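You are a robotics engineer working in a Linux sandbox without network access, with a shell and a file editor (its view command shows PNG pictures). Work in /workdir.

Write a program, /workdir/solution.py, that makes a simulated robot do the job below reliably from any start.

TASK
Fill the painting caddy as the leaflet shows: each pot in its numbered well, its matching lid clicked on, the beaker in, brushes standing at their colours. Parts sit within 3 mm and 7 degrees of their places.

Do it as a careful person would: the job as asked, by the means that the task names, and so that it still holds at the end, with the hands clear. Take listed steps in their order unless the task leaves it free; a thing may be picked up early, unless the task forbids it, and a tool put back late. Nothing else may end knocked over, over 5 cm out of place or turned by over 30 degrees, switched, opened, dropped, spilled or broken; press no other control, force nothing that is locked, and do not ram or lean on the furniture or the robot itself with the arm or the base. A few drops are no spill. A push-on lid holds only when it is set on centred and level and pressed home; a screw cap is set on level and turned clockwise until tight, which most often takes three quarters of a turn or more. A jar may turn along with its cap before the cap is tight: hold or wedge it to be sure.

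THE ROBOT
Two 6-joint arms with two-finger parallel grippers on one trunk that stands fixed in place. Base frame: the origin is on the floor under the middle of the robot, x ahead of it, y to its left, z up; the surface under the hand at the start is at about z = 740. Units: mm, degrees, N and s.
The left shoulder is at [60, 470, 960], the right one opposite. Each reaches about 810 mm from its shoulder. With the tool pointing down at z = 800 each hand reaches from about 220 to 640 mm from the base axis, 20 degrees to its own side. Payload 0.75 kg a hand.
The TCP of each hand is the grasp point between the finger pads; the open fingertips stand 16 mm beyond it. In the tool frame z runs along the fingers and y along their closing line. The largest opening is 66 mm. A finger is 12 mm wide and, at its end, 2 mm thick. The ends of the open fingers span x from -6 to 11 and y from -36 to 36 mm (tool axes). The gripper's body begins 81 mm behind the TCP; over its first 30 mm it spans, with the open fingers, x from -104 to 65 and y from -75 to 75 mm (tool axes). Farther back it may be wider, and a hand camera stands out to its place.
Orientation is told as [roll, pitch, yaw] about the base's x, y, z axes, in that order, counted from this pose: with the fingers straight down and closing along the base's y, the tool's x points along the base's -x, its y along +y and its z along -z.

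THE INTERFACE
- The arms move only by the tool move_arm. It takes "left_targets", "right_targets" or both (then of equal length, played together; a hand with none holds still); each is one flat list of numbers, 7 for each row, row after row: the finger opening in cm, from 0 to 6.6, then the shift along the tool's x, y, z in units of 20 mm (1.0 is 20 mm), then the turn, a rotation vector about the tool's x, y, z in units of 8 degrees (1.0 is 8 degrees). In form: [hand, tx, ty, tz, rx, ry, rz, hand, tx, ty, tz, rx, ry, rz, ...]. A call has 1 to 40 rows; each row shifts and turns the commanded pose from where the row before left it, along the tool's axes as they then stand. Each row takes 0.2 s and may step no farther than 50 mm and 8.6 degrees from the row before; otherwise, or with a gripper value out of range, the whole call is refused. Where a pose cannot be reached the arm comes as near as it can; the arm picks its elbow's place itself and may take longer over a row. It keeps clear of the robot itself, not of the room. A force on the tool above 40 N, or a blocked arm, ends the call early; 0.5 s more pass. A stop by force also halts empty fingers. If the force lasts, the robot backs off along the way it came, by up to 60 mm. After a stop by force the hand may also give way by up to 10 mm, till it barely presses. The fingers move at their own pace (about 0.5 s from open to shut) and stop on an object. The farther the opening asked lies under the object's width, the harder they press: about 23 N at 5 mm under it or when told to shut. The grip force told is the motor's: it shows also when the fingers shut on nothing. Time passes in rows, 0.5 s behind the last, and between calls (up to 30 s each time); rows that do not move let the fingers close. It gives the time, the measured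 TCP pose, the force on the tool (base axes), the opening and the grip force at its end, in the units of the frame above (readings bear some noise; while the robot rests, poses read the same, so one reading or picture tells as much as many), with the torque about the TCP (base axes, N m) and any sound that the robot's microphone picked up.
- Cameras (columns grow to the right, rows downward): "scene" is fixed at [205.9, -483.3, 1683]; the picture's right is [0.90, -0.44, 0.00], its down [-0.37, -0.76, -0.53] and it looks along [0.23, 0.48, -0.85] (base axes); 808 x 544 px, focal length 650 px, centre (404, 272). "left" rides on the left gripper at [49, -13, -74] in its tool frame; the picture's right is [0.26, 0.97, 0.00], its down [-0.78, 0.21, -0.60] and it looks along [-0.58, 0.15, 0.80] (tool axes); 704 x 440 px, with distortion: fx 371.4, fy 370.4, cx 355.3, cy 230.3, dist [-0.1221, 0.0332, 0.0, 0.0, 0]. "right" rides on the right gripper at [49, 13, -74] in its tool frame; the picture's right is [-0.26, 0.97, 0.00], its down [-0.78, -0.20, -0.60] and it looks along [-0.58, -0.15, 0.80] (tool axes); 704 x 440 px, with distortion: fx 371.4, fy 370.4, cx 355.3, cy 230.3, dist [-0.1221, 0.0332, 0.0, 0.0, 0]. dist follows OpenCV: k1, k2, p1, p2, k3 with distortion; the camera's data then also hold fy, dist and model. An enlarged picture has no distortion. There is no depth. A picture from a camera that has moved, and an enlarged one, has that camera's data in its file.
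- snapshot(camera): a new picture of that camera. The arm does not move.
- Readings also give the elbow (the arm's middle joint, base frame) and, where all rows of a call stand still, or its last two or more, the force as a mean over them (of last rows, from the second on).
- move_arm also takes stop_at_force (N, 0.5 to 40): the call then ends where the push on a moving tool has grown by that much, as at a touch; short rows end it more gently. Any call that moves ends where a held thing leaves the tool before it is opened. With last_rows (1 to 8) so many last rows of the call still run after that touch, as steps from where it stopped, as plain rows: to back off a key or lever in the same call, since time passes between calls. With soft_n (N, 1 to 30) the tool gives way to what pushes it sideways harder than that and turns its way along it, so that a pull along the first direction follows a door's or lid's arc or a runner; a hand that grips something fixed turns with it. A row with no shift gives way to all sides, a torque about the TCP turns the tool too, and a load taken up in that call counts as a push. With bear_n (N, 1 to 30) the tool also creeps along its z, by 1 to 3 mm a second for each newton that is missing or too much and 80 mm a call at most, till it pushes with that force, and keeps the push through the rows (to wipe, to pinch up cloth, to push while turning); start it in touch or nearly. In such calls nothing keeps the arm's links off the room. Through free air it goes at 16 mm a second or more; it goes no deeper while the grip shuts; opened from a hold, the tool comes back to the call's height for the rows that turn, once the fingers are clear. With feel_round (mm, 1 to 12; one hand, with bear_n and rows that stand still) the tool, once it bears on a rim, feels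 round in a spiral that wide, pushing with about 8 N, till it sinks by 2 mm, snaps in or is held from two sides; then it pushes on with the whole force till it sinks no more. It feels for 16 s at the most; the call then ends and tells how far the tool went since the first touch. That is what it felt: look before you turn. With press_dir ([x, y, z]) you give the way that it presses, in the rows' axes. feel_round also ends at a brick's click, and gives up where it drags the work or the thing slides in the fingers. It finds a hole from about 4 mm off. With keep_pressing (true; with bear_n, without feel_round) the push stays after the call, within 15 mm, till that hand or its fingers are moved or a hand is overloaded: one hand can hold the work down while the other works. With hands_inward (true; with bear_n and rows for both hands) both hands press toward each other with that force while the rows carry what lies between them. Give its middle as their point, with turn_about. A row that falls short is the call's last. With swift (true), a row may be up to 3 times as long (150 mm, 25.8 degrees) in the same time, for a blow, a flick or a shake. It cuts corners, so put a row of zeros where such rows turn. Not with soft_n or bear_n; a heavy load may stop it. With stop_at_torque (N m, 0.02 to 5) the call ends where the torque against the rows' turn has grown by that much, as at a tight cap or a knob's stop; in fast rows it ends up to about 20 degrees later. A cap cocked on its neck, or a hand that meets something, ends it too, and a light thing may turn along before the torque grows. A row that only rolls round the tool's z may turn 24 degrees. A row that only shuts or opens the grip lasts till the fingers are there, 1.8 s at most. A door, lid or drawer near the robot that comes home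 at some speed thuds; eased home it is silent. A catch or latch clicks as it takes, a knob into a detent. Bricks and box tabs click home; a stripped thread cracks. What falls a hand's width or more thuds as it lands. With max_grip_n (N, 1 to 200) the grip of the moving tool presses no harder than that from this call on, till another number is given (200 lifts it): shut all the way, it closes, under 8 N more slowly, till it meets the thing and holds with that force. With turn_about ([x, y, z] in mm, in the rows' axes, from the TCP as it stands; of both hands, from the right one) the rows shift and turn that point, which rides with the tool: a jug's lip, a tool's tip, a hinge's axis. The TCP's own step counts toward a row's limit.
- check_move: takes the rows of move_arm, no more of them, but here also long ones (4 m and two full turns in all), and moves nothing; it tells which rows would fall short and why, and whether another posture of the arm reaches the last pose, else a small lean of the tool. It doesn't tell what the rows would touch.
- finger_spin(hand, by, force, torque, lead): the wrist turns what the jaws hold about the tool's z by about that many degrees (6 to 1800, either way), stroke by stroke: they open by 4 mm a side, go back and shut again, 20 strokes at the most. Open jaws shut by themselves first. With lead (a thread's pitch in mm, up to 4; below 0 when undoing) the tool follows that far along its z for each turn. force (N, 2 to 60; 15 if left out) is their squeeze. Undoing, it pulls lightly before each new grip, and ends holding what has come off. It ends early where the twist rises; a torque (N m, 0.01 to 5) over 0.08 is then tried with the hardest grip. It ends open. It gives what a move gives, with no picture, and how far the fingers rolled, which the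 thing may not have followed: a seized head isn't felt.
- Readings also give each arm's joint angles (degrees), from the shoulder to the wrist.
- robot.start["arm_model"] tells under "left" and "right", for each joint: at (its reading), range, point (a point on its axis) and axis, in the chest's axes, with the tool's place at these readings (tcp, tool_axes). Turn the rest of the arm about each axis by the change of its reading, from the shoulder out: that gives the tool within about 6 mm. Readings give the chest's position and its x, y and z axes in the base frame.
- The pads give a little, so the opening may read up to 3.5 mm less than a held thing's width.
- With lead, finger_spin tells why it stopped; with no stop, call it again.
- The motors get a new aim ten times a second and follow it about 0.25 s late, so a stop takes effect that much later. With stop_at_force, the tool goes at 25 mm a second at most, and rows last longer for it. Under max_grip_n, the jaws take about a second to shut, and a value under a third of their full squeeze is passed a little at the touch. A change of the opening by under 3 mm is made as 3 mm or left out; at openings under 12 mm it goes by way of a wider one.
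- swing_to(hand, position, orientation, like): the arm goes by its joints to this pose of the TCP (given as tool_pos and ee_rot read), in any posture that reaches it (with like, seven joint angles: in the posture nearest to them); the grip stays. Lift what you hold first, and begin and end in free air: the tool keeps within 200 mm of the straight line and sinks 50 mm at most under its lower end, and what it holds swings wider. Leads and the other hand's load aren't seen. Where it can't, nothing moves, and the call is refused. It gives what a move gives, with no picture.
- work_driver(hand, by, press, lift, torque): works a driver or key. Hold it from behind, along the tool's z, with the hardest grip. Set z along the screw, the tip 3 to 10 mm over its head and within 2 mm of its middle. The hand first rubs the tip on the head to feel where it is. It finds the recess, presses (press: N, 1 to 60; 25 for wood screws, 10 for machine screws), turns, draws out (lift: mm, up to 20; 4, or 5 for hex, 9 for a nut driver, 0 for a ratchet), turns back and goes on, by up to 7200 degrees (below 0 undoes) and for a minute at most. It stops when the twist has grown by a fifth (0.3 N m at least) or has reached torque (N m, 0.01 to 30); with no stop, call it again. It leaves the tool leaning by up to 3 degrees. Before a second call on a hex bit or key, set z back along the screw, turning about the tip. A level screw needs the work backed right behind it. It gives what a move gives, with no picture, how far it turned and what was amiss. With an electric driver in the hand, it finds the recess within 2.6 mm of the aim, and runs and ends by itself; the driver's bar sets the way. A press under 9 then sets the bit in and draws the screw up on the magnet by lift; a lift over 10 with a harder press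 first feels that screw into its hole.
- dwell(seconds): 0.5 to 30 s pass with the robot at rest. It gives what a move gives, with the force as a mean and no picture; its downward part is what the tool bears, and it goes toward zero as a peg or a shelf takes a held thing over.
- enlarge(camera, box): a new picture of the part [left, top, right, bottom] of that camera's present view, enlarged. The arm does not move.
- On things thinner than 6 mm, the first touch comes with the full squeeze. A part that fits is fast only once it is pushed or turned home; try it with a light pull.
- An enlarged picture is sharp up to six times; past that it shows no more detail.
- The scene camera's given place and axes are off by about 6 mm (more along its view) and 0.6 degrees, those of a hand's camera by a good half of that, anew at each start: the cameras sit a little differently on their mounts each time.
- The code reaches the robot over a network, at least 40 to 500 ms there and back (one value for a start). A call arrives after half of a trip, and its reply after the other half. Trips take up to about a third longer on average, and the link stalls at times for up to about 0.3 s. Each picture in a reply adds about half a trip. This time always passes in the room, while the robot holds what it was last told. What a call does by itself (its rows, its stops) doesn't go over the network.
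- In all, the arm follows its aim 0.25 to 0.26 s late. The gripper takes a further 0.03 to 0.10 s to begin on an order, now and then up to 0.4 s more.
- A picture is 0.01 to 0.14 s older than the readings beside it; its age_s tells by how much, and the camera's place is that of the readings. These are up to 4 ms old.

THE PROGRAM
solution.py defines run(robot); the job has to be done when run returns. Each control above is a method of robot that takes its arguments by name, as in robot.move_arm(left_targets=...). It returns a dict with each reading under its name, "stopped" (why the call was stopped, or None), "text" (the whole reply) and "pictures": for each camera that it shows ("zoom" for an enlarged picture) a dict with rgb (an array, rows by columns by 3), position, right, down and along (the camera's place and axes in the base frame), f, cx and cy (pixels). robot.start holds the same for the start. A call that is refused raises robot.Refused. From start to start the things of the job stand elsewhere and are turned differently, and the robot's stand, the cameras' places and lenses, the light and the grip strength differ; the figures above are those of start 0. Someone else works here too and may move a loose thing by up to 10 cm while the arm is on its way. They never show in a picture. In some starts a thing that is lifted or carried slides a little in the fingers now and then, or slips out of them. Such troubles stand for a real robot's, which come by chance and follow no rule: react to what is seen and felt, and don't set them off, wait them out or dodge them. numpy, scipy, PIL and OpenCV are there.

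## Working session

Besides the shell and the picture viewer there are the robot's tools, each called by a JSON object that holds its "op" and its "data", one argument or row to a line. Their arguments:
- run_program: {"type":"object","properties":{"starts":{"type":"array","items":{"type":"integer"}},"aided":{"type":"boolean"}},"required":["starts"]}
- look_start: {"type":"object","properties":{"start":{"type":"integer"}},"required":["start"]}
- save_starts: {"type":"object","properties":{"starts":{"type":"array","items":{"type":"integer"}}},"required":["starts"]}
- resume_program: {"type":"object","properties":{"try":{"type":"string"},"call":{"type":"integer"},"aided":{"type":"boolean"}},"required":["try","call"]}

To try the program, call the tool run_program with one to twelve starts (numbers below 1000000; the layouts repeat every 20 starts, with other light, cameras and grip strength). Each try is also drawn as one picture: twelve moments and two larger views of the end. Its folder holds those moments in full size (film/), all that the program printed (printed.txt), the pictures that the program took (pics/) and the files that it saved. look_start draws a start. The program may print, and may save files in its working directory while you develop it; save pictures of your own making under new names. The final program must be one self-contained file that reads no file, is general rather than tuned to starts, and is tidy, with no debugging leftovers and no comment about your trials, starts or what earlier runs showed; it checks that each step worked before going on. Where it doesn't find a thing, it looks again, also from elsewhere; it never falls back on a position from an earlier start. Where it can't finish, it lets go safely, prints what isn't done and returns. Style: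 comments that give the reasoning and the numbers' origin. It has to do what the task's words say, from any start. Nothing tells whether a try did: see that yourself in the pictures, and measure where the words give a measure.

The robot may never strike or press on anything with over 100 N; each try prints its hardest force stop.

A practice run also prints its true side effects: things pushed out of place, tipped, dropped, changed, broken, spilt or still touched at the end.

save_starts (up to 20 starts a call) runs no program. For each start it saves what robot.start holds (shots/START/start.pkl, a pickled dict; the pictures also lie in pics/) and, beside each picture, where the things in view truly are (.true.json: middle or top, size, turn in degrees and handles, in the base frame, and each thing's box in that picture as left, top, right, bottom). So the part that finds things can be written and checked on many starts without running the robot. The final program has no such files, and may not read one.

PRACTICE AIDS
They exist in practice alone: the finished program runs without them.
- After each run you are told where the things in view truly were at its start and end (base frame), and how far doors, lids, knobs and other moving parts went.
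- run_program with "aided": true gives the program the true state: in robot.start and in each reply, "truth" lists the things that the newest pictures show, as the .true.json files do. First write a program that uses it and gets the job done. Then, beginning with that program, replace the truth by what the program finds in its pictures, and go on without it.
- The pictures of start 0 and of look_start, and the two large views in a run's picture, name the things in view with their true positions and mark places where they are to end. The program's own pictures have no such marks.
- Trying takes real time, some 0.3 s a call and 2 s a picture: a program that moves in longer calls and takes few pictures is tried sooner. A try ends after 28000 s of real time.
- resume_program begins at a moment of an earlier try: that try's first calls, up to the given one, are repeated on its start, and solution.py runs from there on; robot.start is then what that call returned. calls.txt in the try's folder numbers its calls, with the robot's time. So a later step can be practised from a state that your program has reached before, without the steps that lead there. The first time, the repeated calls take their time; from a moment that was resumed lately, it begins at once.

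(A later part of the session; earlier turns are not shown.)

```bash
cd /workdir; cat src/80_job.py
```

```text
# ---------------------------------------------------------------- handling things

# How high over a thing's foot the fingertips take it: a lid just clear of the table, a pot by the part
# that stays above its well, the beaker near its rim, a brush by its thick part and high enough for the
# hand to clear the beaker.
GRIP_HEIGHT = {LID: 3.0, POT: 20.5, BEAKER: 52.0, BRUSH: 88.0}
# Degrees that the joints must have left in the caddy; to press a lid on, the commands lead by about 4.
SPARE = {POT: 2.0, BEAKER: 2.0, LID: 5.0, BRUSH: 2.0}
# Level distances from the shoulder up to which the left arm fills a well with its hand leaning about
# 40 degrees at most, and the right arm a brush hole with 60.
EASY_REACH = {POT: 705.0, LID: 705.0, BEAKER: 712.0, BRUSH: 755.0}
LEANS = range(12, 56, 2)
SWINGS = (0, 15, -15, 30, -30, 45, -45, 65, -65, 90, -90)
# A thing beyond reach can be taken short of its middle: leaning far, the fingertips' upper corners lie 6 mm
# ahead of the lower ones, and 6 mm more put the contact at 20 degrees, where the pads still hold.
SHORTS = (0, 6, 12)
WRIST_BEND = 10.0       # with the wrist straighter than this, turning aside would swing the forearm round


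def fingertip(lean, short=0):
    """The point of the tool that should be on an upright thing's axis. The fingers touch with their tips,
    and a leaning one with its lower corner; that may stay `short` of the axis."""
    return vec(3.9 + 3.8 * np.clip(lean / 30, -1, 1), 0, 16) + short * ry(lean - 90)[:, 2]


def pinch(lean, depth):
    """The point between the fingers that lies `depth` above the lower corner of their 10 mm wide tips."""
    return vec(3.9, 0, 16 - (depth - 4.9 * abs(math.sin(lean * DEG))) / math.cos(lean * DEG))


def shakiness(q):
    """The arm's aim wavers by about half a millimetre. This is the factor by which the elbow, straight at
    11.3 degrees, answers to that; with the other joints stuck in their friction it reaches the hand."""
    return 1 / math.sin((q[2] - 11.3) / 2 * DEG)


def opening_for(shape):
    return min(OPEN, 2 * shape.radius + (14 if shape is BRUSH else 18))


def pivoted(pose, tool, R):
    """The pose of a held thing after it has turned by R about the fingertips."""
    pivot = tool.out((4, 0, 12))
    return Pose(pivot + R @ (pose.p - pivot), R @ pose.R)


def on_table(point):
    return vec(point[0], point[1], TABLE)


class Grip:
    """A way to take a thing: the posture there, the point between the fingers, and the posture at its goal."""

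    def __init__(self, arm, here, point, there):
        self.arm, self.here, self.point, self.there = arm, here, point, there


class Handler(Cell):

    # ---- choosing a grip

    def leeway(self, arm, q, shape, room):
        """How clear of other things the open hand stays on its last 40 mm to posture q."""
        points, tool = hand_points(arm, opening_for(shape)), arm.tool(q)
        gap = room.gap(np.vstack([tool.out(points - (0, 0, back)) for back in (0, 12, 25, 40)]), table=False)
        return min(gap, tool.out(points[48:])[:, 2].min() - TABLE)

    def approach(self, arm, shape, foot, lean, point, room, spare):
        """The posture in which the hand is round an upright thing at `foot`, turned to be clear of the rest."""
        best = (2.0, None)
        for swing in SWINGS:
            q = arm.posture(foot + GRIP_HEIGHT[shape] * UP, lean, point, swing)
            if arm.spare(q) < spare or (swing and abs(q[4]) < WRIST_BEND):
                continue
            gap = self.leeway(arm, q, shape, room)
            if gap > (4 if shape is BRUSH else 7):
                return q
            if gap > best[0]:
                best = (gap, q)
        return best[1]

    def plan(self, arm, thing, foot, spare=1.5, short=0):
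        """The best grip by which the arm can both take a round thing and stand it at `foot`, or None. The
        thing stays upright only if the hand leans alike at both. More lean bends the elbow and so steadies
        the hand, but brings its body near the table; at a reach of 700 mm this balance gives 40 degrees."""
        room = self.room([thing] + [pot for pot in self.pots if pot.placed and pot.colour == thing.colour])
        best = (math.inf, None)
        for lean in LEANS:
            if (lean / 30) ** 2 + 1.5 > best[0]:
                break
            point = fingertip(lean, short)
            there = self.approach(arm, thing.shape, foot, lean, point, room, spare)
            here = None if there is None else self.approach(arm, thing.shape, thing.pose.p, lean, point, room, 0.7)
            if here is not None:
                cost = (lean / 30) ** 2 + max(shakiness(there), 0.7 * shakiness(here))
                if cost < best[0]:
                    best = (cost, Grip(arm, here, point, there))
        return best[1]

    def free_spots(self, thing, near, keep_off=()):
        """Spots on the table with room for a round thing and the fingers, the nearest first."""
        room = self.room([thing])
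        room.boxes += keep_off
        spots = [vec(x, y, TABLE) for x in range(320, 660, 20) for y in range(-300, 561, 20)]
        spots.sort(key=lambda spot: norm(spot - near))
        return (spot for spot in spots if room.gap(spot + body_points(thing.shape), table=False) > 24)

    def can_take(self, thing, without=(), shorts=SHORTS):
        """Whether an arm could get its fingers round a round thing if those others were not there."""
        room = self.room([thing, *without])
        return any(self.approach(arm, thing.shape, thing.pose.p, lean, fingertip(lean, short), room, 0.7) is not None
                   for short in shorts for arm in self.arms for lean in LEANS)

    def plan_relay(self, thing, keep_off=()):
        """A grip, how short it is, and a free spot that bring a round thing within easy reach of the left
        arm; or None."""
        near = vec(400, np.clip(thing.pose.p[1], 0, 500), TABLE)
        for short in SHORTS:
            spots = (spot for spot in self.free_spots(thing, near, keep_off)
                     if norm(spot - thing.pose.p) > 30 and 290 < norm((spot - self.left.shoulder)[:2]) < 620)
            for spot in itertools.islice(spots, 25 if self.can_take(thing, shorts=[short]) else 0):
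                for arm in sorted(self.arms, key=lambda arm: norm(arm.shoulder - thing.pose.p)):
                    grip = self.plan(arm, thing, spot, short=short)
                    if grip:
                        return grip, short, spot
        return None

    # ---- taking and putting down

    def hover(self, thing, grip):
        """Look at a round thing from just behind the grip; tell whether it is still about there."""
        arm, was = grip.arm, thing.pose
        tool = arm.tool(grip.here)
        # From this far back along the fingers the camera sees the whole of it.
        back = tool.shifted(-(52 + 0.5 * thing.shape.height) * tool.axis)
        self.travel(arm, arm.solve(grip.here, back, free=0.3), opening_for(thing.shape))
        view = self.look(arm)
        fit = thing.shape.search(view, was, (4, 4, 1, 0.2, 0.2, 0.01))
        log("  hover", fit.agree, fit.visible, fit.pose.p - was.p, colour_of(view, thing.shape, fit.pose))  #D
        if fit.share > 0.65 and colour_of(view, thing.shape, fit.pose) in (thing.colour, None):
            thing.pose, thing.seen_from = fit.pose, norm(view.pose.p - was.p)
            return True
        thing.pose = None
        self.find(thing, was.p)
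        return False

    def find(self, thing, near=None):
        """Look for a thing round where it was, then on the caddy, then all over the table."""
        if near is not None:
            arm = min(self.arms, key=lambda arm: norm(arm.shoulder - near))
            for distance, lean in ((330, 0), (400, 20)):
                if not thing.pose:
                    self.notice(self.look_at(arm, on_table(near), distance, lean), self.loose(), on_table(near), 220)
        if not thing.pose and thing.shape is not BRUSH:
            self.find_on_caddy(thing)
        if not thing.pose:
            self.survey([thing])
        if not thing.pose:
            raise Lost(f"the {thing} is not to be seen")

    def find_on_caddy(self, thing):
        """A thing that has fallen may stand in a well or on the plate, a lid also on a pot or another lid."""
        levels = (PLATE[2] - WELL_DEPTH, PLATE[2]) + ((45.5, 55) if thing.shape is LID else ())
        fits = []
        for x in (-80, 0, 80):
            centre = self.caddy.out((x, 0, 0))
            view = self.look_at(self.left, centre + 40 * UP, 240, 15)
            for level in levels:
                fits += [fit for colour, fit in spot_round(view, thing.shape, centre + level * UP, 100)
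                         if colour == thing.colour and (abs(self.caddy.into(fit.pose.p)[:2]) < PLATE[:2]).all()]
        if fits:
            log("  on caddy", [(f.agree, f.visible, self.caddy.into(f.pose.p)) for f in fits])  #D
            thing.pose = max(fits, key=lambda f: f.agree * f.share).pose

    def close_in(self, arm, q, point, depth):
        """Bring the open fingers to where they have `depth` left to go down, along their own length."""
        goal = arm.tool(q)
        before = goal.shifted(depth / goal.axis[2] * goal.axis + 4 * UP)
        arm.follow(arm.sweep(arm.q, arm.solve(q, before, point, free=0.3), 16))

    def reach_to(self, thing, grip):
        """Put the open fingers round the thing. A last look, while they are still above it, makes sure
        that neither comes down on it."""
        arm, shape = grip.arm, thing.shape
        for _ in range(3):
            self.close_in(arm, grip.here, grip.point, 14 if shape is BRUSH else shape.height - GRIP_HEIGHT[shape] + 3)
            fit = shape.search(self.look(arm), thing.pose, (2, 2, 1, 0.3, 0.3, 0.3))
            log("  close", fit.agree, fit.visible, fit.pose.minus(thing.pose))  #D
            if fit.share < 0.55:
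                break
            aside = (fit.pose.p - thing.pose.p) * (1, 1, 0)
            if norm(aside) < 2:
                return arm.follow(arm.sweep(arm.q, grip.here, 8), touching=True)
            thing.pose = thing.pose.shifted(aside)
            grip.here = arm.solve(grip.here, arm.tool(grip.here).shifted(aside), grip.point, free=0.3)
        raise Trouble(f"the {thing} is no longer before the fingers")

    def shut_on(self, arm, q, point, width):
        """Trim the hand to posture q and shut the fingers on something of that width."""
        for within in (1.3, 2.0, 2.0, 2.0):
            arm.settle(q, point, within, tries=3)
            arm.relax()         # with a straight elbow even this can move the hand
            miss = arm.tool(q).out(point) - arm.tool().out(point)
            if norm(miss) < within + 1.5:
                break
        else:
            raise Trouble("the fingers do not get to their place")
        arm.set_fingers(0)
        log("  shut", miss, arm.width)  #D
        if abs(arm.width - (width - 1.5)) > 3.5:        # the pads give by up to 3.5 mm
            raise Trouble("the fingers have not closed on what they should")

    def take(self, thing, grip):
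        """With the open fingers round the thing, shut them and lift it."""
        arm = grip.arm
        self.shut_on(arm, grip.here, grip.point, 2 * thing.shape.radius)
        # The fingers have pushed it to their middle and square to them.
        hold = arm.tool().inverse() * thing.pose
        along = hold.into(grip.point)[2]
        R = aligning(hold.axis, hold.axis * (1, 0, 1)) @ hold.R
        arm.held, arm.hold = thing, Pose(hold.out((0, 0, along)) * (1, 0, 1) - along * R[:, 2], R)
        arm.clicked = False
        arm.shift(20 * UP, grip.point, 6)

    def see_hold(self, arm, view):
        """Measure how the thing lies in the fingers, for it may have slid. A wide search can take one edge
        for its neighbour, so what it finds has to be clearly better than the near match."""
        thing, tool = arm.held, arm.tool()
        expected, best = tool * arm.hold, None
        slides = [(down, tip, 2.5) for tip in (0, 8, -8, 16, -16) for down in (3, 6, 0, 10, -3)]
        for down, tip, off in [(0, 0, 1.2), (0, 0, 2.5)] + slides:
            start = pivoted(expected, tool, turn(tip * tool.R[:, 1])).shifted(-down * UP)
            fit = thing.shape.fit([view], start, (3, 3, 3, 3, 3, 0.01), off)
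            if not best or fit.agree > best.agree * (1.2 if down or tip else 1) + 2:
                best = fit
            if best.share > 0.8:
                break
        log("  hold", best.agree, best.visible, down, tip, best.pose.minus(expected), arm.width)  #D
        if best.share < 0.45:       # before the white leaflet a pot's far rim, a quarter of its outline, is lost
            raise Trouble(f"the {thing} is not in the fingers as it should be")
        arm.hold = tool.inverse() * best.pose
        view.hide(best.pose.out(body_points(thing.shape)), margin=6)

    def upright_at(self, arm, q, foot):
        """The posture near q in which the held thing stands upright with its foot at `foot`."""
        tool = arm.tool(q)
        R = aligning((tool * arm.hold).axis, UP) @ tool.R
        q = arm.solve(q, Pose(foot - R @ arm.hold.p, R), arm.hold.p, free=0.05)
        if arm.spare(q) < 0 or norm(arm.tool(q).out(arm.hold.p) - foot) > 0.5:
            raise Trouble(f"the {arm.held} cannot be brought there as it is held")
        return q

    def push_down(self, arm, q, force, point=None):
        """Go to posture q, where the held thing should rest, and push it down. Gives how far it is above there."""
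        start, point = arm.q, arm.hold.p if point is None else point
        n = max(1, math.ceil(norm(arm.tool(q).p - arm.tool().p) / 3))
        arm.follow([start + (q - start) * (i + 1) / n for i in range(n)], touching=True,
                   lead=arm.lead(q, -force * UP, point))
        miss = arm.tool().out(point) - arm.tool(q).out(point)
        log("  pushed", force, miss, arm.force, arm.width, arm.clicked)  #D
        return miss[2]

    def let_go(self, arm, more=13.0):
        thing = arm.held
        arm.relax()
        thing.pose, thing.seen_from = arm.tool() * arm.hold, math.inf
        arm.set_fingers(min(OPEN, arm.width + more))
        arm.held = None

    def draw_back(self, arm):
        arm.shift(4 * UP - 55 * arm.tool().axis, step=14)

    def set_down(self, arm, q, spot):
        """Stand the held thing on the table."""
        thing = arm.held
        self.travel(arm, self.upright_at(arm, q, spot + 18 * UP), step=32)
        self.see_hold(arm, self.look(arm))
        arm.follow(arm.sweep(arm.q, self.upright_at(arm, q, spot + 4 * UP), 8))
        self.push_down(arm, self.upright_at(arm, q, spot), 1.5)
        self.let_go(arm)
        thing.pose = Pose(on_table(thing.pose.p))
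        self.draw_back(arm)

    def relay(self, thing, keep_off=()):
        """Move a round thing to a free spot."""
        for _ in range(5):
            way = self.plan_relay(thing, keep_off)
            if not way:
                self.make_room(thing, keep_off)
                continue
            grip, short, spot = way
            log("relay", thing, grip.arm.side, spot, short)  #D
            grip = self.plan(grip.arm, thing, spot, short=short) if self.hover(thing, grip) else None
            if grip:
                self.reach_to(thing, grip)
                self.take(thing, grip)
                return self.set_down(grip.arm, grip.there, spot)
        raise Trouble(f"the {thing} cannot be moved")

    def make_room(self, thing, keep_off):
        """Move away a neighbour that hems a thing in: one that would set it free, else the nearest."""
        def distance(other):
            return norm(other.pose.p - thing.pose.p)

        if not self.can_take(thing, self.loose()):
            raise Lost(f"the {thing} is out of reach")
        keep_off = [*keep_off, (thing.pose, vec(-70, -70, 0), vec(70, 70, 70))]
        near = [other for other in self.loose()
                if other is not thing and other.shape is not BRUSH and other.pose and distance(other) < 160]
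        for other in sorted(near, key=lambda other: (not self.can_take(thing, [other]), distance(other))):
            if self.plan_relay(other, keep_off):
                log("make room for", thing, other)  #D
                return self.relay(other, keep_off)
        raise Lost(f"the {thing} is hemmed in")

    def fetch_round(self, thing):
        """Get a round thing into the left hand, leaning as its place requires."""
        seen = False
        for _ in range(7):
            left, right = (norm((thing.pose.p - arm.shoulder)[:2]) for arm in self.arms)
            far = left > max(right, EASY_REACH[thing.shape])
            grip = None if far else self.plan(self.left, thing, self.caddy.out(thing.place), SPARE[thing.shape])
            if not grip:
                self.relay(thing)
                seen = False
            elif seen:
                log("fetch", thing, grip.here, grip.there)  #D
                self.reach_to(thing, grip)
                self.take(thing, grip)
                return grip
            else:
                seen = self.hover(thing, grip)
        raise Trouble(f"the {thing} does not stay where it is seen")

    # ---- brushes
    # A brush is taken lying and stood bristles up, so the hand leans 90 degrees more at the hole than where
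    # it takes it. To reach the hole it must take it leaning back, which it can only near the shoulder.

    def over_brush(self, pose, lean, point):
        """The posture with `point` on a lying brush; a positive lean points the fingers toward the bristles."""
        R = rz(bearing(pose.axis)) @ ry(180 - lean)
        return self.right.joints(Pose(pose.out((0, 0, GRIP_HEIGHT[BRUSH])) - R @ point, R))

    def suits_brush(self, q, room):
        """Whether the hand can come to posture q from 45 mm back along its fingers."""
        arm = self.right
        if arm.spare(q) < 2 or abs(q[4]) < WRIST_BEND:
            return False
        tool = arm.tool(q)
        return arm.spare(arm.joints(tool.shifted(-45 * tool.axis))) > 2 and self.leeway(arm, q, BRUSH, room) > 3

    def plan_brush(self, brush, pose, room):
        """A grip on the brush lying at `pose` with which it can be stood in its hole, or None."""
        arm = self.right
        depth = min(7.5, pose.p[2] - TABLE - 1.7)       # the fingertips stay off the table, or the rack's floor
        for lean in (-30, -35, -25, -40, -20, -15):
            point = pinch(lean, depth)
            here = self.over_brush(pose, lean, point)
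            if self.suits_brush(here, room):
                there = self.approach(arm, BRUSH, self.caddy.out(brush.place), 90 + lean, point, room, SPARE[BRUSH])
                if there is not None:
                    return Grip(arm, here, point, there)
        return None

    def free_beds(self, brush):
        """Poses on a free part of the table from which the brush can be taken for its hole."""
        room, below = self.room([brush]), on_table(self.right.shoulder) + BRUSH.radius * UP
        for out, direction in itertools.product((410, 370, 450), (20, 35, 5, 50, -5)):
            pose = lying(below + (out - GRIP_HEIGHT[BRUSH]) * rz(direction)[:, 0], direction)
            if (pose.p[0] > 310 and room.gap(pose.out(body_points(BRUSH)), table=False) > 30
                    and self.plan_brush(brush, pose, room)):
                yield pose

    def plan_brush_relay(self, brush, room):
        """A grip that takes the brush from where it lies to one of those poses: as upright as is steady."""
        for pose in self.free_beds(brush):
            ways = []
            for lean in range(-40, 51, 5):
                point = pinch(lean, BRUSH.radius - 1.7)
                here, there = (self.over_brush(at, lean, point) for at in (brush.pose, pose))
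                if self.suits_brush(here, room) and self.suits_brush(there, room):
                    # From a wrist that is bent backward, tipping the hand would pass through the straight one.
                    cost = ((lean + 5) / 30) ** 2 + shakiness(here) + (there[4] < 0)
                    ways.append((cost, Grip(self.right, here, point, there)))
            if ways:
                return min(ways, key=lambda way: way[0])[1]
        raise Trouble(f"the {brush} is out of reach or hemmed in")

    def see_brush(self, brush):
        """Find the lying brush afresh in a close picture that shows the whole of it."""
        brushes = [brush] + [other for other in self.brushes if other is not brush and not other.placed]
        for distance in (200, 240, 280, 220, 260):
            middle, height = brush.pose.out((0, 0, 70)), brush.lies_at
            view = self.look_at(self.right, middle, distance, -10)
            brush.seen_from = math.inf
            if brush in self.notice(view, brushes, on_table(middle), 130):
                if norm(brush.pose.out((0, 0, 70)) - middle) < 25 and brush.lies_at == height:
                    return
            elif distance == 280:
                brush.pose = None
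                self.find(brush, middle)

    def hover_brush(self, brush, grip):
        """Look at the brush from just behind the grip; tell whether it is still there."""
        arm, tool = self.right, self.right.tool(grip.here)
        self.travel(arm, arm.solve(grip.here, tool.shifted(-45 * tool.axis)), opening_for(BRUSH))
        fit = BRUSH.search(self.look(arm), brush.pose, (3, 3, 1, 0.5, 0.5, 1.5))
        log("  hover", fit.agree, fit.visible, fit.pose.minus(brush.pose))  #D
        if fit.share > 0.6:
            brush.pose = fit.pose
        return fit.share > 0.6

    def lay_down(self, q):
        """Lay the held brush on the table near posture q. It would roll, so the fingers stay round it."""
        arm, brush = self.right, self.right.held

        def level(height):
            tool, middle = arm.tool(q), arm.hold.out((0, 0, 78))        # the middle of its thick part
            axis = (tool * arm.hold).axis
            R = aligning(axis, axis * (1, 1, 0)) @ tool.R
            goal = on_table(tool.out(middle)) + (BRUSH.radius + height) * UP
            return arm.solve(q, Pose(goal - R @ middle, R), middle, free=0.3)

        self.travel(arm, level(20), step=32)
        self.see_hold(arm, self.look(arm))
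        arm.follow(arm.sweep(arm.q, level(4), 8))
        self.push_down(arm, level(0), 1, arm.hold.out((0, 0, 78)))
        self.let_go(arm, 10)
        brush.lies_at = BRUSH.radius
        brush.pose = lying(on_table(brush.pose.p) + BRUSH.radius * UP, bearing(brush.pose.axis))

    def tip_back(self, brush, q):
        """Tip the open hand to posture q about the lying brush, the fingertips a little off the table."""
        arm, path = self.right, []
        first, last = (90 - angle_between(arm.tool(at).axis, brush.pose.axis) for at in (arm.q, q))
        for t in np.linspace(0, 1, 2 + int(abs(last - first) / 4)):
            lean = first + (last - first) * t
            point = pinch(lean, BRUSH.radius - 1.7)
            goal = arm.tool(self.over_brush(brush.pose.shifted(2 * UP), lean, point))
            path.append(arm.solve(arm.q + (q - arm.q) * t, goal, point, free=0.05))
        arm.follow(path, touching=True)

    def fetch_brush(self, brush):
        """Get a brush into the right hand, leaning as its hole requires."""
        room = self.room([brush], rack=False)

        def any_grip():
            direct = self.plan_brush(brush, brush.pose, room)
            return direct or self.plan_brush_relay(brush, room), bool(direct)

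        for _ in range(4):
            self.see_brush(brush)
            if self.hover_brush(brush, any_grip()[0]):
                break
        else:
            raise Trouble(f"the {brush} does not stay where it is seen")
        grip, direct = any_grip()
        log("fetch", brush, direct, grip.here, grip.there)  #D
        self.reach_to(brush, grip)
        self.take(brush, grip)
        if not direct:
            self.lay_down(grip.there)
            grip = self.plan_brush(brush, brush.pose, room)
            if not grip:
                raise Trouble(f"the {brush} has not come to lie as planned")
            self.tip_back(brush, grip.here)
            self.take(brush, grip)
        return grip
```

```bash
cd /workdir; cat src/40_caddy.py | head -80; cat dev/p3.py; cut -c1-200 runs/041_start4030/log.txt | head -80
```

```text
# ---------------------------------------------------------------- the caddy
# Its frame lies on the table under its middle: x runs from well 1 to well 4, y from the row 5-8 to the
# row 1-4. All sizes were measured in enlarged pictures.

PLATE = vec(160, 75, 30)                    # half length, half width, height
BLOCK_LOW, BLOCK_HIGH = vec(72, 22, 30), vec(160, 70, 48)
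WELLS = [vec(-128 + 56 * i, y, PLATE[2]) for y in (42, -26) for i in range(4)]
BEAKER_WELL = vec(116, -30, PLATE[2])
HOLES = [vec(86 + 30 * i, 52, BLOCK_HIGH[2]) for i in range(3)]
DOTS = [hole - (0, 19, 0) for hole in HOLES]
WELL_DEPTH, HOLE_DEPTH = 14.0, 32.0        # as felt
WELL_RADIUS, BEAKER_WELL_RADIUS, HOLE_RADIUS, DOT_RADIUS = 16.5, 24.5, 4.8, 6.9


def caddy_edges(eye):
    """The caddy's edges as seen from `eye`, in its frame: points, tangents, and which are painted dots."""
    points, tangents, dots = [], [], []

    def circle(centre, radius, chamfer, depth, n):
        # The dark inside begins at the chamfer's lower edge, unless its upper edge hides that.
        out = ring(n)
        upper = centre + (radius + chamfer) * out
        hides = ((eye - upper) * out).sum(1) * depth > (eye - upper)[:, 2] * chamfer
        points.append(np.where(hides[:, None], upper, centre + radius * out - depth * UP))
        tangents.append(cross(UP, out))
        dots.extend([depth == 0] * n)

    def border(corners, z):
        for a, b in zip(corners, corners[1:]):
            a, b = vec(*a, z), vec(*b, z)
            n = int(norm(b - a) / 5)
            points.append(a + (np.arange(n)[:, None] + 0.5) / n * (b - a))
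            tangents.append(np.tile(unit(b - a), (n, 1)))
            dots.extend([False] * n)

    for well in WELLS:
        circle(well, WELL_RADIUS, 0.85, 1.25, 28)
    circle(BEAKER_WELL, BEAKER_WELL_RADIUS, 0.9, 1.25, 40)
    for hole, dot in zip(HOLES, DOTS):
        circle(hole, HOLE_RADIUS, 1.4, 1.4, 12)
        circle(dot, DOT_RADIUS, 0, 0, 14)
    (x, y, z), (x0, y0, _), (x1, y1, z1) = PLATE, BLOCK_LOW, BLOCK_HIGH
    border([(x, y0), (x, -y), (-x, -y), (-x, y), (x0, y)], z)
    border([(x0, y0), (x0, y1), (x1, y1), (x1, y0), (x0, y0)], z1)
    return np.vstack(points), np.vstack(tangents), np.array(dots)


def behind_block(points, eye):
    """Whether the line of sight to each point passes through the brush block."""
    d = eye - points
    d[abs(d) < 1e-6] = 1e-6
    t = np.stack([(BLOCK_LOW + 0.3 - points) / d, (BLOCK_HIGH - (0.3, 0.3, 2.0) - points) / d])
    return np.maximum(t.min(0).max(1), 0) < t.max(0).min(1)


def behind_cylinder(points, eye, foot, radius, height):
    """Whether the line of sight to each point passes through an upright cylinder."""
    d, c = eye - points, foot - points
    rise = np.maximum(d[:, 2], 1e-3)
    nearest = (c[:, :2] * d[:, :2]).sum(1) / ((d[:, :2] ** 2).sum(1) + 1e-9)
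    low, high = np.maximum(c[:, 2] / rise, 0), np.minimum((c[:, 2] + height) / rise, 1)
    t = np.clip(nearest, low, np.maximum(low, high))
    return (high > low) & (np.linalg.norm(t[:, None] * d[:, :2] - c[:, :2], axis=1) < radius)


def caddy_outline(pose, view, covers):
    """The caddy's outline for fit_edges, less what the upright cylinders `covers` hide."""
    eye = pose.into(view.pose.p)
    points, tangents, dots = caddy_edges(eye)
    shown = ~behind_block(points, eye)
    points = pose.out(points)
    for foot, radius, height in covers:
        shown &= ~behind_cylinder(points, view.pose.p, foot, radius + 1.5, height + 1)
    dots = dots[shown, None]
    return points[shown], tangents[shown] @ pose.R.T, lambda p: np.where(dots, changing(p), darker(p))


def search_caddy(view, near, doubt, outline):
    """Find the caddy within 140 mm and 36 degrees of the pose `near`. The camera may be tilted by
"""offline planner test on surveyed layouts, with noise and optional moved things"""
from sol import *
import sol,dbg,glob,pickle,sys,time
np.set_printoptions(precision=0,suppress=True,linewidth=220)
def lean(arm,q): return round(angle_between(arm.tool(q).axis,-UP))
def simulate(path,seed,moves):
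    rng=np.random.default_rng(seed); J=dbg.restore(path,None); out=[]
    J.survey_views=None
    if isinstance(J.rack,list): J.rack=dict(zip(J.brushes,J.rack))
    for t in J.things:
        if t.pose: t.pose=t.pose.shifted(np.r_[rng.normal(0,1,2),0])
    J.hover=lambda t,g:True; J.reach_to=lambda t,g:None; cur=[]
    J.take=lambda t,g:cur.append(t)
    def set_down(arm,q,spot): cur[-1].pose=Pose(spot)
    J.set_down=set_down
    sol.log=lambda *a: out.append(' '.join(map(str,a))) if a[0].startswith('make') else None
    try:
        if J.overreach(J.caddy)>7:
            p=J.plan_tow(J.caddy)
            if p: J.clear_way(p); J.caddy=p[-1]
    except Trouble as e: out.append('FAIL tow %s'%e)
    moved=set(rng.choice(17,moves,replace=False))
    for k,t in enumerate(J.things):
        if t.pose:
            if k in moved:
                for _ in range(100):
                    p=t.pose.p+rng.uniform(30,100)*rz(rng.uniform(0,360))[:,0]
                    if J.room([t]).gap(p+body_points(t.shape),table=False)>10 and 310<p[0]<740 and min(norm((p-a.shoulder)[:2]) for a in J.arms)<740: t.pose=Pose(p); break
            try:
                if t.shape is BRUSH:
                    room=J.room([t],rack=False); J.plan_brush(t,t.pose,room) or J.plan_brush_relay(t,room)
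                else: J.fetch_round(t)
            except Trouble as e: out.append('FAIL(%s at %s: %s)'%(t,J.caddy.into(t.pose.p)[:2],e))
        else: out.append('unseen %s'%t)
        t.placed=True
    return out
if __name__=='__main__':
    seen={}
    for f in sorted(glob.glob('../runs/*/survey.job')):
        if int(f.split('/')[2][:3])>=16: seen[int(f.split('start')[1].split('/')[0])%20]=f
    for i,f in sorted(seen.items()):
        for seed in range(int(sys.argv[1])):
            t0=time.time(); print(i,seed,simulate(f,seed*100+i,int(sys.argv[2])),'%.0fs'%(time.time()-t0),flush=True)
[3] fingers 60 60
[5] caddy 521 523 [74.75 42.25  2.83 -1.14  0.12  3.86]
[7] caddy 471 471 [ 2.87 -5.15 -1.27  0.67 -0.34  0.6 ]
[9] caddy 379 379 [ 1.11  0.21 -0.09 -0.06 -0.23  0.03]
[11] caddy 512 525 [ 0.93  2.1  -0.01  0.2  -0.11  0.09]
[13] caddy 397 397 [ 0.73  0.35  0.51  0.22 -0.24  0.11]
[15] caddy 358 371 [-0.03  0.58 -0.18 -0.04 -0.02  0.06]
[16] fingers 60 60
[19] caddy 526 529 [18.08 -5.81  2.59 -1.91 -2.9  -1.07]
[22] caddy 444 449 [ 0.39 -0.21 -0.11 -0.04  0.02 -0.12]
[25] caddy 527 534 [ 2.18 -1.03 -0.05 -0.14 -0.41 -0.23]
[27] caddy 444 444 [-0.48 -0.62 -0.54 -0.27  0.21  0.  ]
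[29] caddy 420 436 [ 0.12  0.2  -0.   -0.07 -0.05 -0.  ]
[29] [  0.14   0.02  -0.09  -0.45   1.08   5.45  -2.45  -0.39   0.45  -0.05  -0.23  -0.27  -1.56  -0.41   0.54   3.95   0.88  -2.     0.62  -2.66   1.31  -0.01  -0.23  -0.32 624.18  89.99 740.01 -91.2
[31]   caddy_in 355 362 [-0.39 -0.7  -0.05 -0.04  0.   -0.02]
[31] dots ['teal', 'white', 'orange'] [array([185.42,   0.63, 135.69], dtype=float32), array([312.9 ,   0.01, 203.15], dtype=float32), array([ 23.89,   0.78, 190.67], dtype=float32)]
[34]   seen red pot [577.43 527.09 740.15] 100 107 443 
[34]   seen purple pot [340.1  468.23 739.85] 80 87 323 
[34]   seen green pot [446.93 366.32 740.18] 95 104 365 
[34]   seen orange pot [440.11 459.27 740.08] 92 102 355 
[34]   seen blue pot [616.29 448.81 739.99] 94 107 462 
[34]   seen yellow pot [542.32 382.44 740.2 ] 88 106 415 
[36]   seen blue pot [615.57 448.73 739.95] 93 100 342 [-0.72 -0.08 -0.03]
[36]   seen yellow pot [541.62 382.13 739.75] 78 87 327 [-0.7  -0.31 -0.46]
[36]   seen red pot [576.79 527.06 740.08] 80 96 341 [-0.65 -0.03 -0.07]
[38]   seen white beaker [763.42 300.46 740.72] 118 118 389 
[40]   seen green pot [446.25 368.41 740.06] 96 104 363 [-0.68  2.09 -0.12]
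[40]   seen black pot [489.37 307.19 740.03] 76 96 373 
[43]   seen blue lid [ 360.37 -160.    739.79] 59 61 348 
[43]   seen pink lid [ 549.48 -181.67  740.  ] 71 74 424 
[43]   seen yellow lid [498.03 -53.69 740.  ] 69 73 398 
[43]   seen black lid [400.49 -42.76 740.22] 65 70 363 
[43]   seen teal brush [ 487.28 -270.62  756.77] 102 112 409 
[43]   seen red lid [323.05 -32.5  739.69] 61 67 354 
[43]   seen orange brush [ 509.84 -231.82  756.85] 98 112 408 
[45]   seen green lid [ 598.25 -113.7   739.48] 71 72 363 
[45]   seen purple lid [ 630.8  -181.18  739.84] 70 71 367 
[45]   seen yellow lid [497.37 -55.79 739.62] 68 70 358 [-0.65 -2.1  -0.38]
[45]   seen orange lid [ 674.12 -110.66  739.78] 70 74 396 
[45]   seen orange brush [ 510.61 -234.95  756.27] 97 104 330 [ 0.77 -3.13 -0.59]
[45]   seen pink lid [ 549.43 -184.31  739.8 ] 55 65 340 [-0.05 -2.63 -0.2 ]
[47]   seen white brush [ 462.07 -311.17  756.16] 95 95 338 
[47]   seen teal brush [ 485.69 -273.33  753.37] 112 112 347 [-1.59 -2.71 -3.4 ]
[55]   seen purple lid [ 630.12 -182.48  739.88] 71 71 345 [-0.68 -1.3   0.04]
[55]   seen green lid [ 597.36 -115.28  739.34] 72 73 362 [-0.89 -1.58 -0.14]
[59]   seen yellow lid [497.75 -55.44 740.13] 61 70 348 [0.38 0.35 0.51]
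[59]   seen black lid [400.45 -44.35 740.48] 53 64 334 [-0.04 -1.59  0.26]
[62]   seen green pot [446.44 367.19 739.84] 76 84 321 [ 0.19 -1.22 -0.22]
[62]   seen orange pot [439.55 460.22 740.16] 87 97 335 [-0.57  0.95  0.08]
[62]   seen black pot [489.51 306.22 740.04] 86 96 335 [ 0.15 -0.97  0.01]
[64]   seen orange pot [439.81 458.47 739.6 ] 73 87 325 [ 0.27 -1.74 -0.56]
[66]   seen white beaker [763.79 299.73 740.99] 117 117 349 [ 0.36 -0.73  0.27]
[66]   seen blue pot [615.23 449.09 740.14] 91 94 320 [-0.35  0.37  0.18]
[70]   seen pink pot [445.99 216.02 740.27] 94 108 424 
[70] DUMP survey
[70] ===== yellow pot
[70] tow 32.26659076089106 14 [-24.12  20.57   0.     0.     0.    -9.56]
[70] relay yellow lid right [400.  20. 740.] 0
[73]   hover 70 71 [ 0.97  0.38 -0.14] yellow
[75]   close 71 72 [-0.06  0.01 -0.05 -0.02 -0.02 -0.  ]
[78]   shut [ 0.57 -0.37 -0.03] 35.4
[81]   hold 45 54 0 0 [ 0.14 -0.07 -0.03 -0.4  -0.26  0.  ] 35.4
[83]   pushed 1.5 [0.88 0.3  1.02] [1.7 1.7 7.5] 35.4 False
[88]   caddy_in 41 207 [ 2.48  1.56 -1.43  0.36  0.35  0.2 ]
[91] caddy 425 431 [-16.49  91.48   0.25   0.06   0.16   2.71]
[91] tow 72.02300621555457 18 [-40.83  -8.67   0.     0.     0.   -12.14]
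[91] TROUBLE the caddy is out of reach
[95] ===== yellow pot
[95] tow 72.02300621555457 18 [-40.83  -8.67   0.     0.     0.   -12.14]
[95] TROUBLE the caddy is out of reach
[99] ===== yellow pot
[99] tow 72.02300621555457 18 [-40.83  -8.67   0.     0.     0.   -12.14]
[99] TROUBLE the caddy is out of reach
[103] ===== yellow pot
[103] tow 72.02300621555457 18 [-40.83  -8.67   0.     0.     0.   -12.14]
[103] TROUBLE the caddy is out of reach
[106] HEARD None STOP None ['right hand out of reach, approached as far as the arm can: row 8 (row 8: the arm is stretched; short by 12.0 mm and 2.0 degrees)']
[106] TROUBLE in recovery the arm has stopped short
[110] DUMP yellow_pot
[110] ===== orange pot
```

```bash
cd /workdir; ls runs/041_start4030 runs/041_start4023; cat dev/sm.sh; for f in runs/*/log.txt; do awk -v F=$f '/^\[[0-9]+\] caddy [0-9]/{n=$1; gsub(/[\[\]]/,"",n); s=$0; sub(/^[^[]*\[[0-9]+\][^[]*\[/,"",s); split(s,a," "); if (n>45 && (a[1]*a[1]+a[2]*a[2])>900) print F, $0}' $f; done | cut -c1-150
```

```text
runs/041_start4023:
black_lid.job
black_pot.job
blue_lid.job
blue_pot.job
calls.txt
film
film.png
green_lid.job
green_pot.job
log.pkl
log.txt
orange_brush.job
orange_lid.job
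orange_pot.job
pics
pink_lid.job
pink_pot.job
printed.txt
purple_lid.job
purple_pot.job
red_lid.job
red_pot.job
solution.py
survey.job
teal_brush.job
white_beaker.job
white_brush.job
yellow_lid.job
yellow_pot.job

runs/041_start4030:
black_pot.job
blue_pot.job
calls.txt
film
film.png
green_pot.job
log.pkl
log.txt
orange_brush.job
orange_pot.job
pics
pink_pot.job
printed.txt
purple_pot.job
red_pot.job
solution.py
survey.job
teal_brush.job
white_beaker.job
white_brush.job
yellow_pot.job
#!/bin/bash
for d in /workdir/runs/$1_*; do echo "--- $(basename $d) $(grep -c DUMP $d/log.txt) dumps"; grep -E "TROUBLE|STOP [^N]|DONE|missing \['|Trouble:|Error|NOT" $d/log.txt | cut -c1-${3:-150} | head -${2:-10}; done
runs/009_start0/log.txt [5] caddy 525 531 [12.33 54.02  4.64  0.37 -1.17 -1.4 ]
runs/011_start0/log.txt [5] caddy 527 531 [12.39 53.47  5.01  0.25 -1.25 -1.36]
runs/011_start19/log.txt [5] caddy 541 553 [58.34 46.99 -5.95 -0.25  2.03 11.28]
runs/014_start2000/log.txt [5] caddy 536 536 [13.49 55.5   4.73  0.49 -1.33 -0.96]
runs/014_start2001/log.txt [5] caddy 520 520 [ 16.98  41.84 -11.87   3.93   0.82  -0.28]
runs/014_start2001/log.txt [51] caddy 512 513 [30.7   3.51  0.37  0.01 -0.04  0.82]
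runs/014_start2002/log.txt [5] caddy 533 534 [ -2.5   41.41  -0.09   0.23   0.12 -20.16]
runs/014_start2003/log.txt [5] caddy 540 544 [47.68 38.65  0.24 -0.58  0.73  2.92]
runs/014_start2003/log.txt [54] caddy 424 429 [-51.89  36.06   0.18   0.05   0.02   1.32]
runs/016_start2000/log.txt [5] caddy 535 536 [13.32 55.4   4.71  0.51 -1.33 -0.98]
runs/016_start2001/log.txt [5] caddy 518 519 [ 16.84  42.1  -11.81   3.95   0.82  -0.27]
runs/016_start2002/log.txt [5] caddy 531 532 [ -2.78  41.43  -0.12   0.16   0.17 -20.24]
runs/016_start2003/log.txt [5] caddy 541 544 [47.27 38.55  0.   -0.53  0.81  2.91]
runs/016_start2005/log.txt [5] caddy 479 479 [-19.79  23.77   1.55  -3.08   1.82  -6.61]
runs/017_start2006/log.txt [5] caddy 512 516 [46.84 31.28  7.   -1.98 -0.56 -9.43]
runs/017_start2007/log.txt [5] caddy 458 458 [-40.53 -21.27 -15.59   2.58   2.73   3.17]
runs/017_start2008/log.txt [5] caddy 550 553 [31.26 71.93 -5.62  1.58  0.69 -1.42]
runs/017_start2009/log.txt [5] caddy 498 500 [  7.19  46.49  -3.03   0.31   1.23 -25.63]
runs/017_start2010/log.txt [5] caddy 514 514 [74.23 42.49  2.33 -1.11  0.06  3.83]
runs/017_start2011/log.txt [5] caddy 544 551 [48.94 33.72  6.54 -0.03 -1.72 18.52]
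runs/017_start2013/log.txt [5] caddy 304 305 [-38.6  -80.54   2.57  -1.24   1.16  -0.22]
runs/017_start2014/log.txt [5] caddy 523 525 [42.05 58.33 -2.61  2.44 -0.39 -9.88]
runs/017_start2015/log.txt [5] caddy 511 511 [-0.47 38.43  7.76 -1.99 -0.64  9.61]
runs/017_start2016/log.txt [5] caddy 518 518 [ 18.3   41.3    4.68   0.07  -0.98 -10.04]
runs/017_start2017/log.txt [5] caddy 501 509 [18.8  34.67 -2.44  1.42 -0.27  3.69]
runs/018_start2018/log.txt [5] caddy 495 496 [-24.86  31.02 -10.8   -2.03   5.39   7.88]
runs/018_start2019/log.txt [5] caddy 541 547 [59.48 45.93 -4.91 -0.54  1.79 11.31]
runs/018_start2020/log.txt [5] caddy 525 525 [13.2  52.    5.96  0.   -1.41 -1.41]
runs/023_start1000/log.txt [5] caddy 544 544 [14.89 52.35  6.19 -0.12 -1.68 -1.18]
runs/023_start1015/log.txt [5] caddy 532 533 [-0.37 38.42  7.83 -2.01 -0.66  9.6 ]
runs/023_start1038/log.txt [5] caddy 492 492 [-22.53  30.85  -9.96  -2.2    5.21   8.13]
runs/023_start1040/log.txt [5] caddy 527 528 [13.74 52.63  5.24  0.11 -1.46 -1.33]
runs/023_start1051/log.txt [5] caddy 545 553 [46.3  35.76  3.99  0.52 -1.3  18.48]
runs/023_start1059/log.txt [5] caddy 541 546 [56.5  46.84 -7.66 -0.18  2.35 11.1 ]
runs/023_start1065/log.txt [5] caddy 477 477 [-21.28  22.04   1.94  -3.34   1.96  -6.84]
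runs/023_start1077/log.txt [5] caddy 544 544 [19.86 36.18 -2.84  1.53 -0.23  3.93]
runs/023_start1078/log.txt [5] caddy 516 521 [-23.57  34.34 -11.63  -1.56   5.15   8.32]
runs/023_start1079/log.txt [5] caddy 535 546 [59.09 44.95 -5.3  -0.58  1.91 11.09]
runs/023_start2018/log.txt [5] caddy 491 492 [-23.95  30.78 -10.48  -2.06   5.3    7.97]
runs/029_start1038/log.txt [5] caddy 493 493 [-22.97  31.1  -10.41  -2.2    5.27   8.14]
runs/029_start1077/log.txt [5] caddy 544 544 [19.98 36.2  -2.8   1.49 -0.22  3.94]
runs/029_start1078/log.txt [5] caddy 515 520 [-23.65  34.24 -11.7   -1.59   5.14   8.34]
runs/029_start2018/log.txt [5] caddy 491 493 [-24.16  30.94 -10.42  -2.07   5.33   7.96]
runs/029_start3000/log.txt [5] caddy 524 528 [14.37 54.15  5.43  0.26 -1.58 -1.1 ]
runs/029_start3001/log.txt [5] caddy 535 535 [ 18.57  44.42 -11.71   4.35   0.71  -0.04]
runs/029_start3002/log.txt [5] caddy 506 506 [ -2.53  41.91   0.29   0.24   0.19 -20.13]
runs/029_start3003/log.txt [5] caddy 535 535 [48.09 40.9  -0.26 -0.28  0.73  3.14]
runs/029_start3005/log.txt [5] caddy 476 476 [-20.92  23.09   1.31  -3.19   2.03  -6.77]
runs/029_start3006/log.txt [5] caddy 509 510 [45.34 32.12  5.43 -1.84 -0.2  -9.55]
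runs/029_start3007/log.txt [5] caddy 454 454 [-42.16 -22.1  -15.12   2.35   2.83   2.98]
runs/032_start1078/log.txt [5] caddy 514 521 [-23.63  34.18 -11.64  -1.55   5.12   8.32]
runs/032_start3007/log.txt [5] caddy 454 454 [-42.3  -22.32 -15.2    2.31   2.8    2.88]
runs/032_start3008/log.txt [5] caddy 550 552 [28.62 72.17 -7.83  1.61  1.2  -1.76]
runs/032_start3009/log.txt [5] caddy 526 530 [  6.68  48.12  -3.59   0.57   1.4  -25.54]
runs/032_start3010/log.txt [5] caddy 526 527 [74.6  41.28  3.49 -1.29  0.03  3.91]
runs/032_start3011/log.txt [5] caddy 544 550 [46.71 33.84  5.12  0.09 -1.35 18.46]
runs/032_start3013/log.txt [5] caddy 375 375 [-35.53 -80.57   3.27  -1.14   0.45  -0.05]
runs/032_start3014/log.txt [5] caddy 519 521 [39.04 58.92 -4.96  2.55  0.24 -9.96]
runs/032_start3015/log.txt [5] caddy 536 536 [ 0.29 36.08  9.14 -2.37 -0.77  9.51]
runs/032_start3016/log.txt [5] caddy 541 541 [ 19.15  39.32   4.81  -0.2   -1.27 -10.24]
runs/032_start3017/log.txt [5] caddy 530 530 [20.47 34.83 -2.04  1.27 -0.37  3.88]
runs/033_start3015/log.txt [5] caddy 535 536 [ 0.25 35.7   9.07 -2.43 -0.79  9.5 ]
runs/033_start3018/log.txt [5] caddy 491 491 [-24.58  33.28 -11.23  -1.78   5.47   8.19]
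runs/033_start3019/log.txt [5] caddy 549 553 [59.25 45.67 -5.57 -0.41  1.86 11.15]
runs/033_start3020/log.txt [5] caddy 521 522 [13.36 52.22  5.98  0.03 -1.43 -1.34]
runs/033_start3021/log.txt [5] caddy 528 528 [ 17.43  44.01 -12.09   4.14   0.86  -0.08]
runs/033_start3022/log.txt [5] caddy 514 515 [ -3.4   42.62  -0.73   0.29   0.31 -20.12]
runs/033_start3023/log.txt [5] caddy 534 535 [48.25 37.93  0.55 -0.7   0.72  2.95]
runs/033_start3025/log.txt [5] caddy 510 510 [-21.39  24.03   0.96  -2.96   2.07  -6.63]
runs/033_start3026/log.txt [5] caddy 512 516 [44.37 31.56  5.08 -1.83 -0.05 -9.64]
runs/033_start3027/log.txt [5] caddy 430 430 [-41.95 -24.18 -14.32   2.17   2.93   2.87]
runs/033_start3028/log.txt [5] caddy 548 552 [30.61 72.   -6.46  1.64  0.87 -1.34]
runs/036_start3029/log.txt [5] caddy 506 507 [  6.7   46.68  -3.07   0.4    1.3  -25.63]
runs/036_start3030/log.txt [5] caddy 535 537 [73.76 42.41  2.   -0.95  0.13  3.87]
runs/036_start3031/log.txt [5] caddy 545 553 [43.95 34.32  3.35  0.37 -0.85 18.29]
runs/036_start3033/log.txt [5] caddy 276 278 [-37.05 -81.66   4.13  -1.42   0.76  -0.21]
runs/036_start3034/log.txt [5] caddy 524 526 [41.25 58.07 -3.22  2.3  -0.2  -9.95]
runs/036_start3035/log.txt [5] caddy 522 523 [ 1.38 37.34  8.1  -2.24 -0.99  9.74]
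runs/036_start3036/log.txt [5] caddy 503 503 [ 18.6   38.76   4.65  -0.19  -1.15 -10.12]
runs/036_start3037/log.txt [5] caddy 517 517 [18.44 34.43 -2.9   1.31 -0.08  3.61]
runs/036_start3039/log.txt [5] caddy 541 548 [58.86 46.67 -5.57 -0.37  1.94 11.28]
runs/036_start3041/log.txt [5] caddy 527 527 [19.47 40.57 -9.73  3.61  0.45 -0.32]
runs/036_start3046/log.txt [5] caddy 504 507 [47.42 33.39  6.5  -1.7  -0.53 -9.31]
runs/037_start3009/log.txt [5] caddy 527 530 [  6.99  47.59  -3.64   0.53   1.35 -25.55]
runs/037_start3017/log.txt [5] caddy 530 530 [20.61 35.05 -2.02  1.34 -0.43  3.82]
runs/037_start3023/log.txt [5] caddy 534 535 [48.47 37.85  0.61 -0.71  0.68  2.92]
runs/037_start3030/log.txt [5] caddy 534 537 [73.63 42.4   1.72 -0.93  0.21  3.91]
runs/037_start3034/log.txt [5] caddy 525 528 [41.4  57.73 -2.97  2.33 -0.24 -9.93]
runs/037_start3046/log.txt [5] caddy 508 509 [47.62 33.16  6.92 -1.81 -0.62 -9.41]
runs/038_start3009/log.txt [5] caddy 529 532 [  6.83  48.03  -3.57   0.52   1.39 -25.5 ]
runs/038_start3017/log.txt [5] caddy 530 530 [20.49 34.93 -2.06  1.32 -0.37  3.86]
runs/038_start3023/log.txt [5] caddy 534 535 [48.34 37.92  0.62 -0.72  0.7   2.94]
runs/038_start3030/log.txt [5] caddy 537 538 [73.54 42.37  1.81 -0.96  0.23  3.87]
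runs/038_start3034/log.txt [5] caddy 523 525 [41.44 57.89 -2.91  2.33 -0.26 -9.94]
runs/038_start3046/log.txt [5] caddy 504 505 [47.57 33.19  6.91 -1.79 -0.58 -9.38]
runs/039_start4000/log.txt [5] caddy 525 525 [13.84 52.97  5.72  0.1  -1.54 -1.23]
runs/039_start4001/log.txt [5] caddy 537 537 [ 17.37  42.67 -12.22   4.07   0.94  -0.18]
runs/039_start4002/log.txt [5] caddy 494 495 [ -5.62  43.03  -1.67   0.36   0.82 -20.31]
runs/039_start4003/log.txt [5] caddy 532 535 [48.83 40.51  0.51 -0.35  0.62  3.17]
runs/039_start4005/log.txt [5] caddy 509 509 [-20.91  23.13   1.38  -3.16   1.86  -6.79]
runs/039_start4006/log.txt [5] caddy 531 533 [45.7  31.91  6.14 -1.92 -0.29 -9.48]
runs/039_start4007/log.txt [5] caddy 454 455 [-40.79 -23.87 -13.85   2.2    2.65   2.9 ]
runs/039_start4008/log.txt [5] caddy 545 548 [30.84 71.64 -6.08  1.59  0.84 -1.41]
runs/039_start4009/log.txt [5] caddy 526 527 [  8.28  46.45  -2.7    0.32   1.02 -25.51]
runs/039_start4010/log.txt [5] caddy 545 546 [74.72 42.76  2.67 -1.01  0.01  3.99]
runs/039_start4011/log.txt [5] caddy 544 551 [49.21 33.77  7.24 -0.12 -1.79 18.68]
runs/041_start4013/log.txt [5] caddy 304 304 [-35.66 -80.64   3.65  -1.25   0.78   0.  ]
runs/041_start4014/log.txt [5] caddy 515 516 [40.57 58.04 -3.5   2.38 -0.14 -9.94]
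runs/041_start4015/log.txt [5] caddy 522 522 [ 0.74 39.18  8.26 -1.88 -0.75  9.82]
runs/041_start4016/log.txt [5] caddy 529 529 [ 16.27  39.45   3.47  -0.05  -0.69 -10.36]
runs/041_start4017/log.txt [5] caddy 543 543 [17.91 35.78 -3.47  1.56  0.04  3.8 ]
runs/041_start4018/log.txt [5] caddy 491 491 [-24.58  33.11 -11.36  -1.76   5.49   8.21]
runs/041_start4019/log.txt [5] caddy 544 549 [57.62 43.52 -5.77 -0.72  2.11 10.9 ]
runs/041_start4019/log.txt [66] caddy 477 479 [-14.08 -27.68  -0.23   0.02   0.02  -0.43]
runs/041_start4023/log.txt [5] caddy 540 541 [49.48 38.77  1.12 -0.65  0.52  3.14]
runs/041_start4023/log.txt [66] caddy 423 430 [-37.44  35.17  -0.52  -0.01   0.04   0.05]
runs/041_start4029/log.txt [5] caddy 521 523 [  6.77  47.13  -3.59   0.46   1.34 -25.58]
runs/041_start4030/log.txt [5] caddy 521 523 [74.75 42.25  2.83 -1.14  0.12  3.86]
runs/041_start4030/log.txt [91] caddy 425 431 [-16.49  91.48   0.25   0.06   0.16   2.71]
runs/041_start4031/log.txt [5] caddy 544 550 [47.95 32.6   6.31 -0.14 -1.56 18.42]
```

```bash
cd /workdir/dev; cat ed.py e9.py e11.py; sed -n 1,80p dbg.py; cp -r ../src ../tmp/src_before_tow
```

```text
def sub(f,a,b):
    f='/workdir/src/'+f; s=open(f).read(); assert s.count(a)==1,(f,a,s.count(a)); open(f,'w').write(s.replace(a,b))
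def swap(f,start,end,b):
    """replace from `start` up to (not including) `end`"""
    f='/workdir/src/'+f; s=open(f).read(); assert s.count(start)==1,(f,start,s.count(start)); i=s.index(start); j=s.index(end,i+1) if end else len(s); open(f,'w').write(s[:i]+b+s[j:])
import dbg,sol,traceback,time
def run(robot):
    robot=dbg.wrap(robot); sol.dump=dbg.dump
    try: sol.run(robot); sol.log('cpu',time.process_time())
    except Exception: sol.log('FAILED',traceback.format_exc())
import dbg,sol,traceback,time
def resume(robot,path,names):
    robot=dbg.wrap(robot); J=dbg.restore('/workdir/runs/'+path+'.job',robot); sol.dump=dbg.dump
    try:
        for t in J.things:
            if str(t) in names: sol.log('RESULT',t,J.persist(J.fit_in,t))
    except Exception: sol.log('FAILED',traceback.format_exc())
"""wraps the solution for practice runs: log file, recorder, state dumps"""
import sol,base,pickle,time,traceback,numpy as np
np.set_printoptions(precision=2,suppress=True,linewidth=200)
def wrap(robot):
    robot=base.Rec(robot); F=open('log.txt','w'); t0=time.process_time()
    sol.log=lambda *a: print('[%d]'%robot.n,*a,file=F,flush=True)
    def mark(job,arm,**k):
        import sys
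        f=sys._getframe(2); f=f.f_back if f.f_code.co_name=='look_past_load' else f; tag=f.f_code.co_name if f.f_code.co_name!='look_at' else f.f_back.f_code.co_name
        robot.note(tag='%d %s'%(robot.n,tag),side=arm.side,eye=arm.eye(),tool=arm.tool(),mount=arm.mount,width=arm.width,caddy=job.caddy,hold=arm.hold if arm.held else None,**k)
    sol.mark=mark
    return robot
def dump(job,name):
    r=job.robot; job.robot=None
    for a in job.arms: a.robot=None
    pickle.dump((r.n,job),open(name+'.job','wb')); job.robot=r
    for a in job.arms: a.robot=r
    sol.log('DUMP',name)
def restore(path,robot):
    n,job=pickle.load(open(path,'rb')); job.robot=robot
    for a in job.arms: a.robot=robot
    g={s.name:s for s in(sol.POT,sol.LID,sol.BEAKER,sol.BRUSH)}
    for t in job.things: t.shape=g[t.shape.name]
    return job
```

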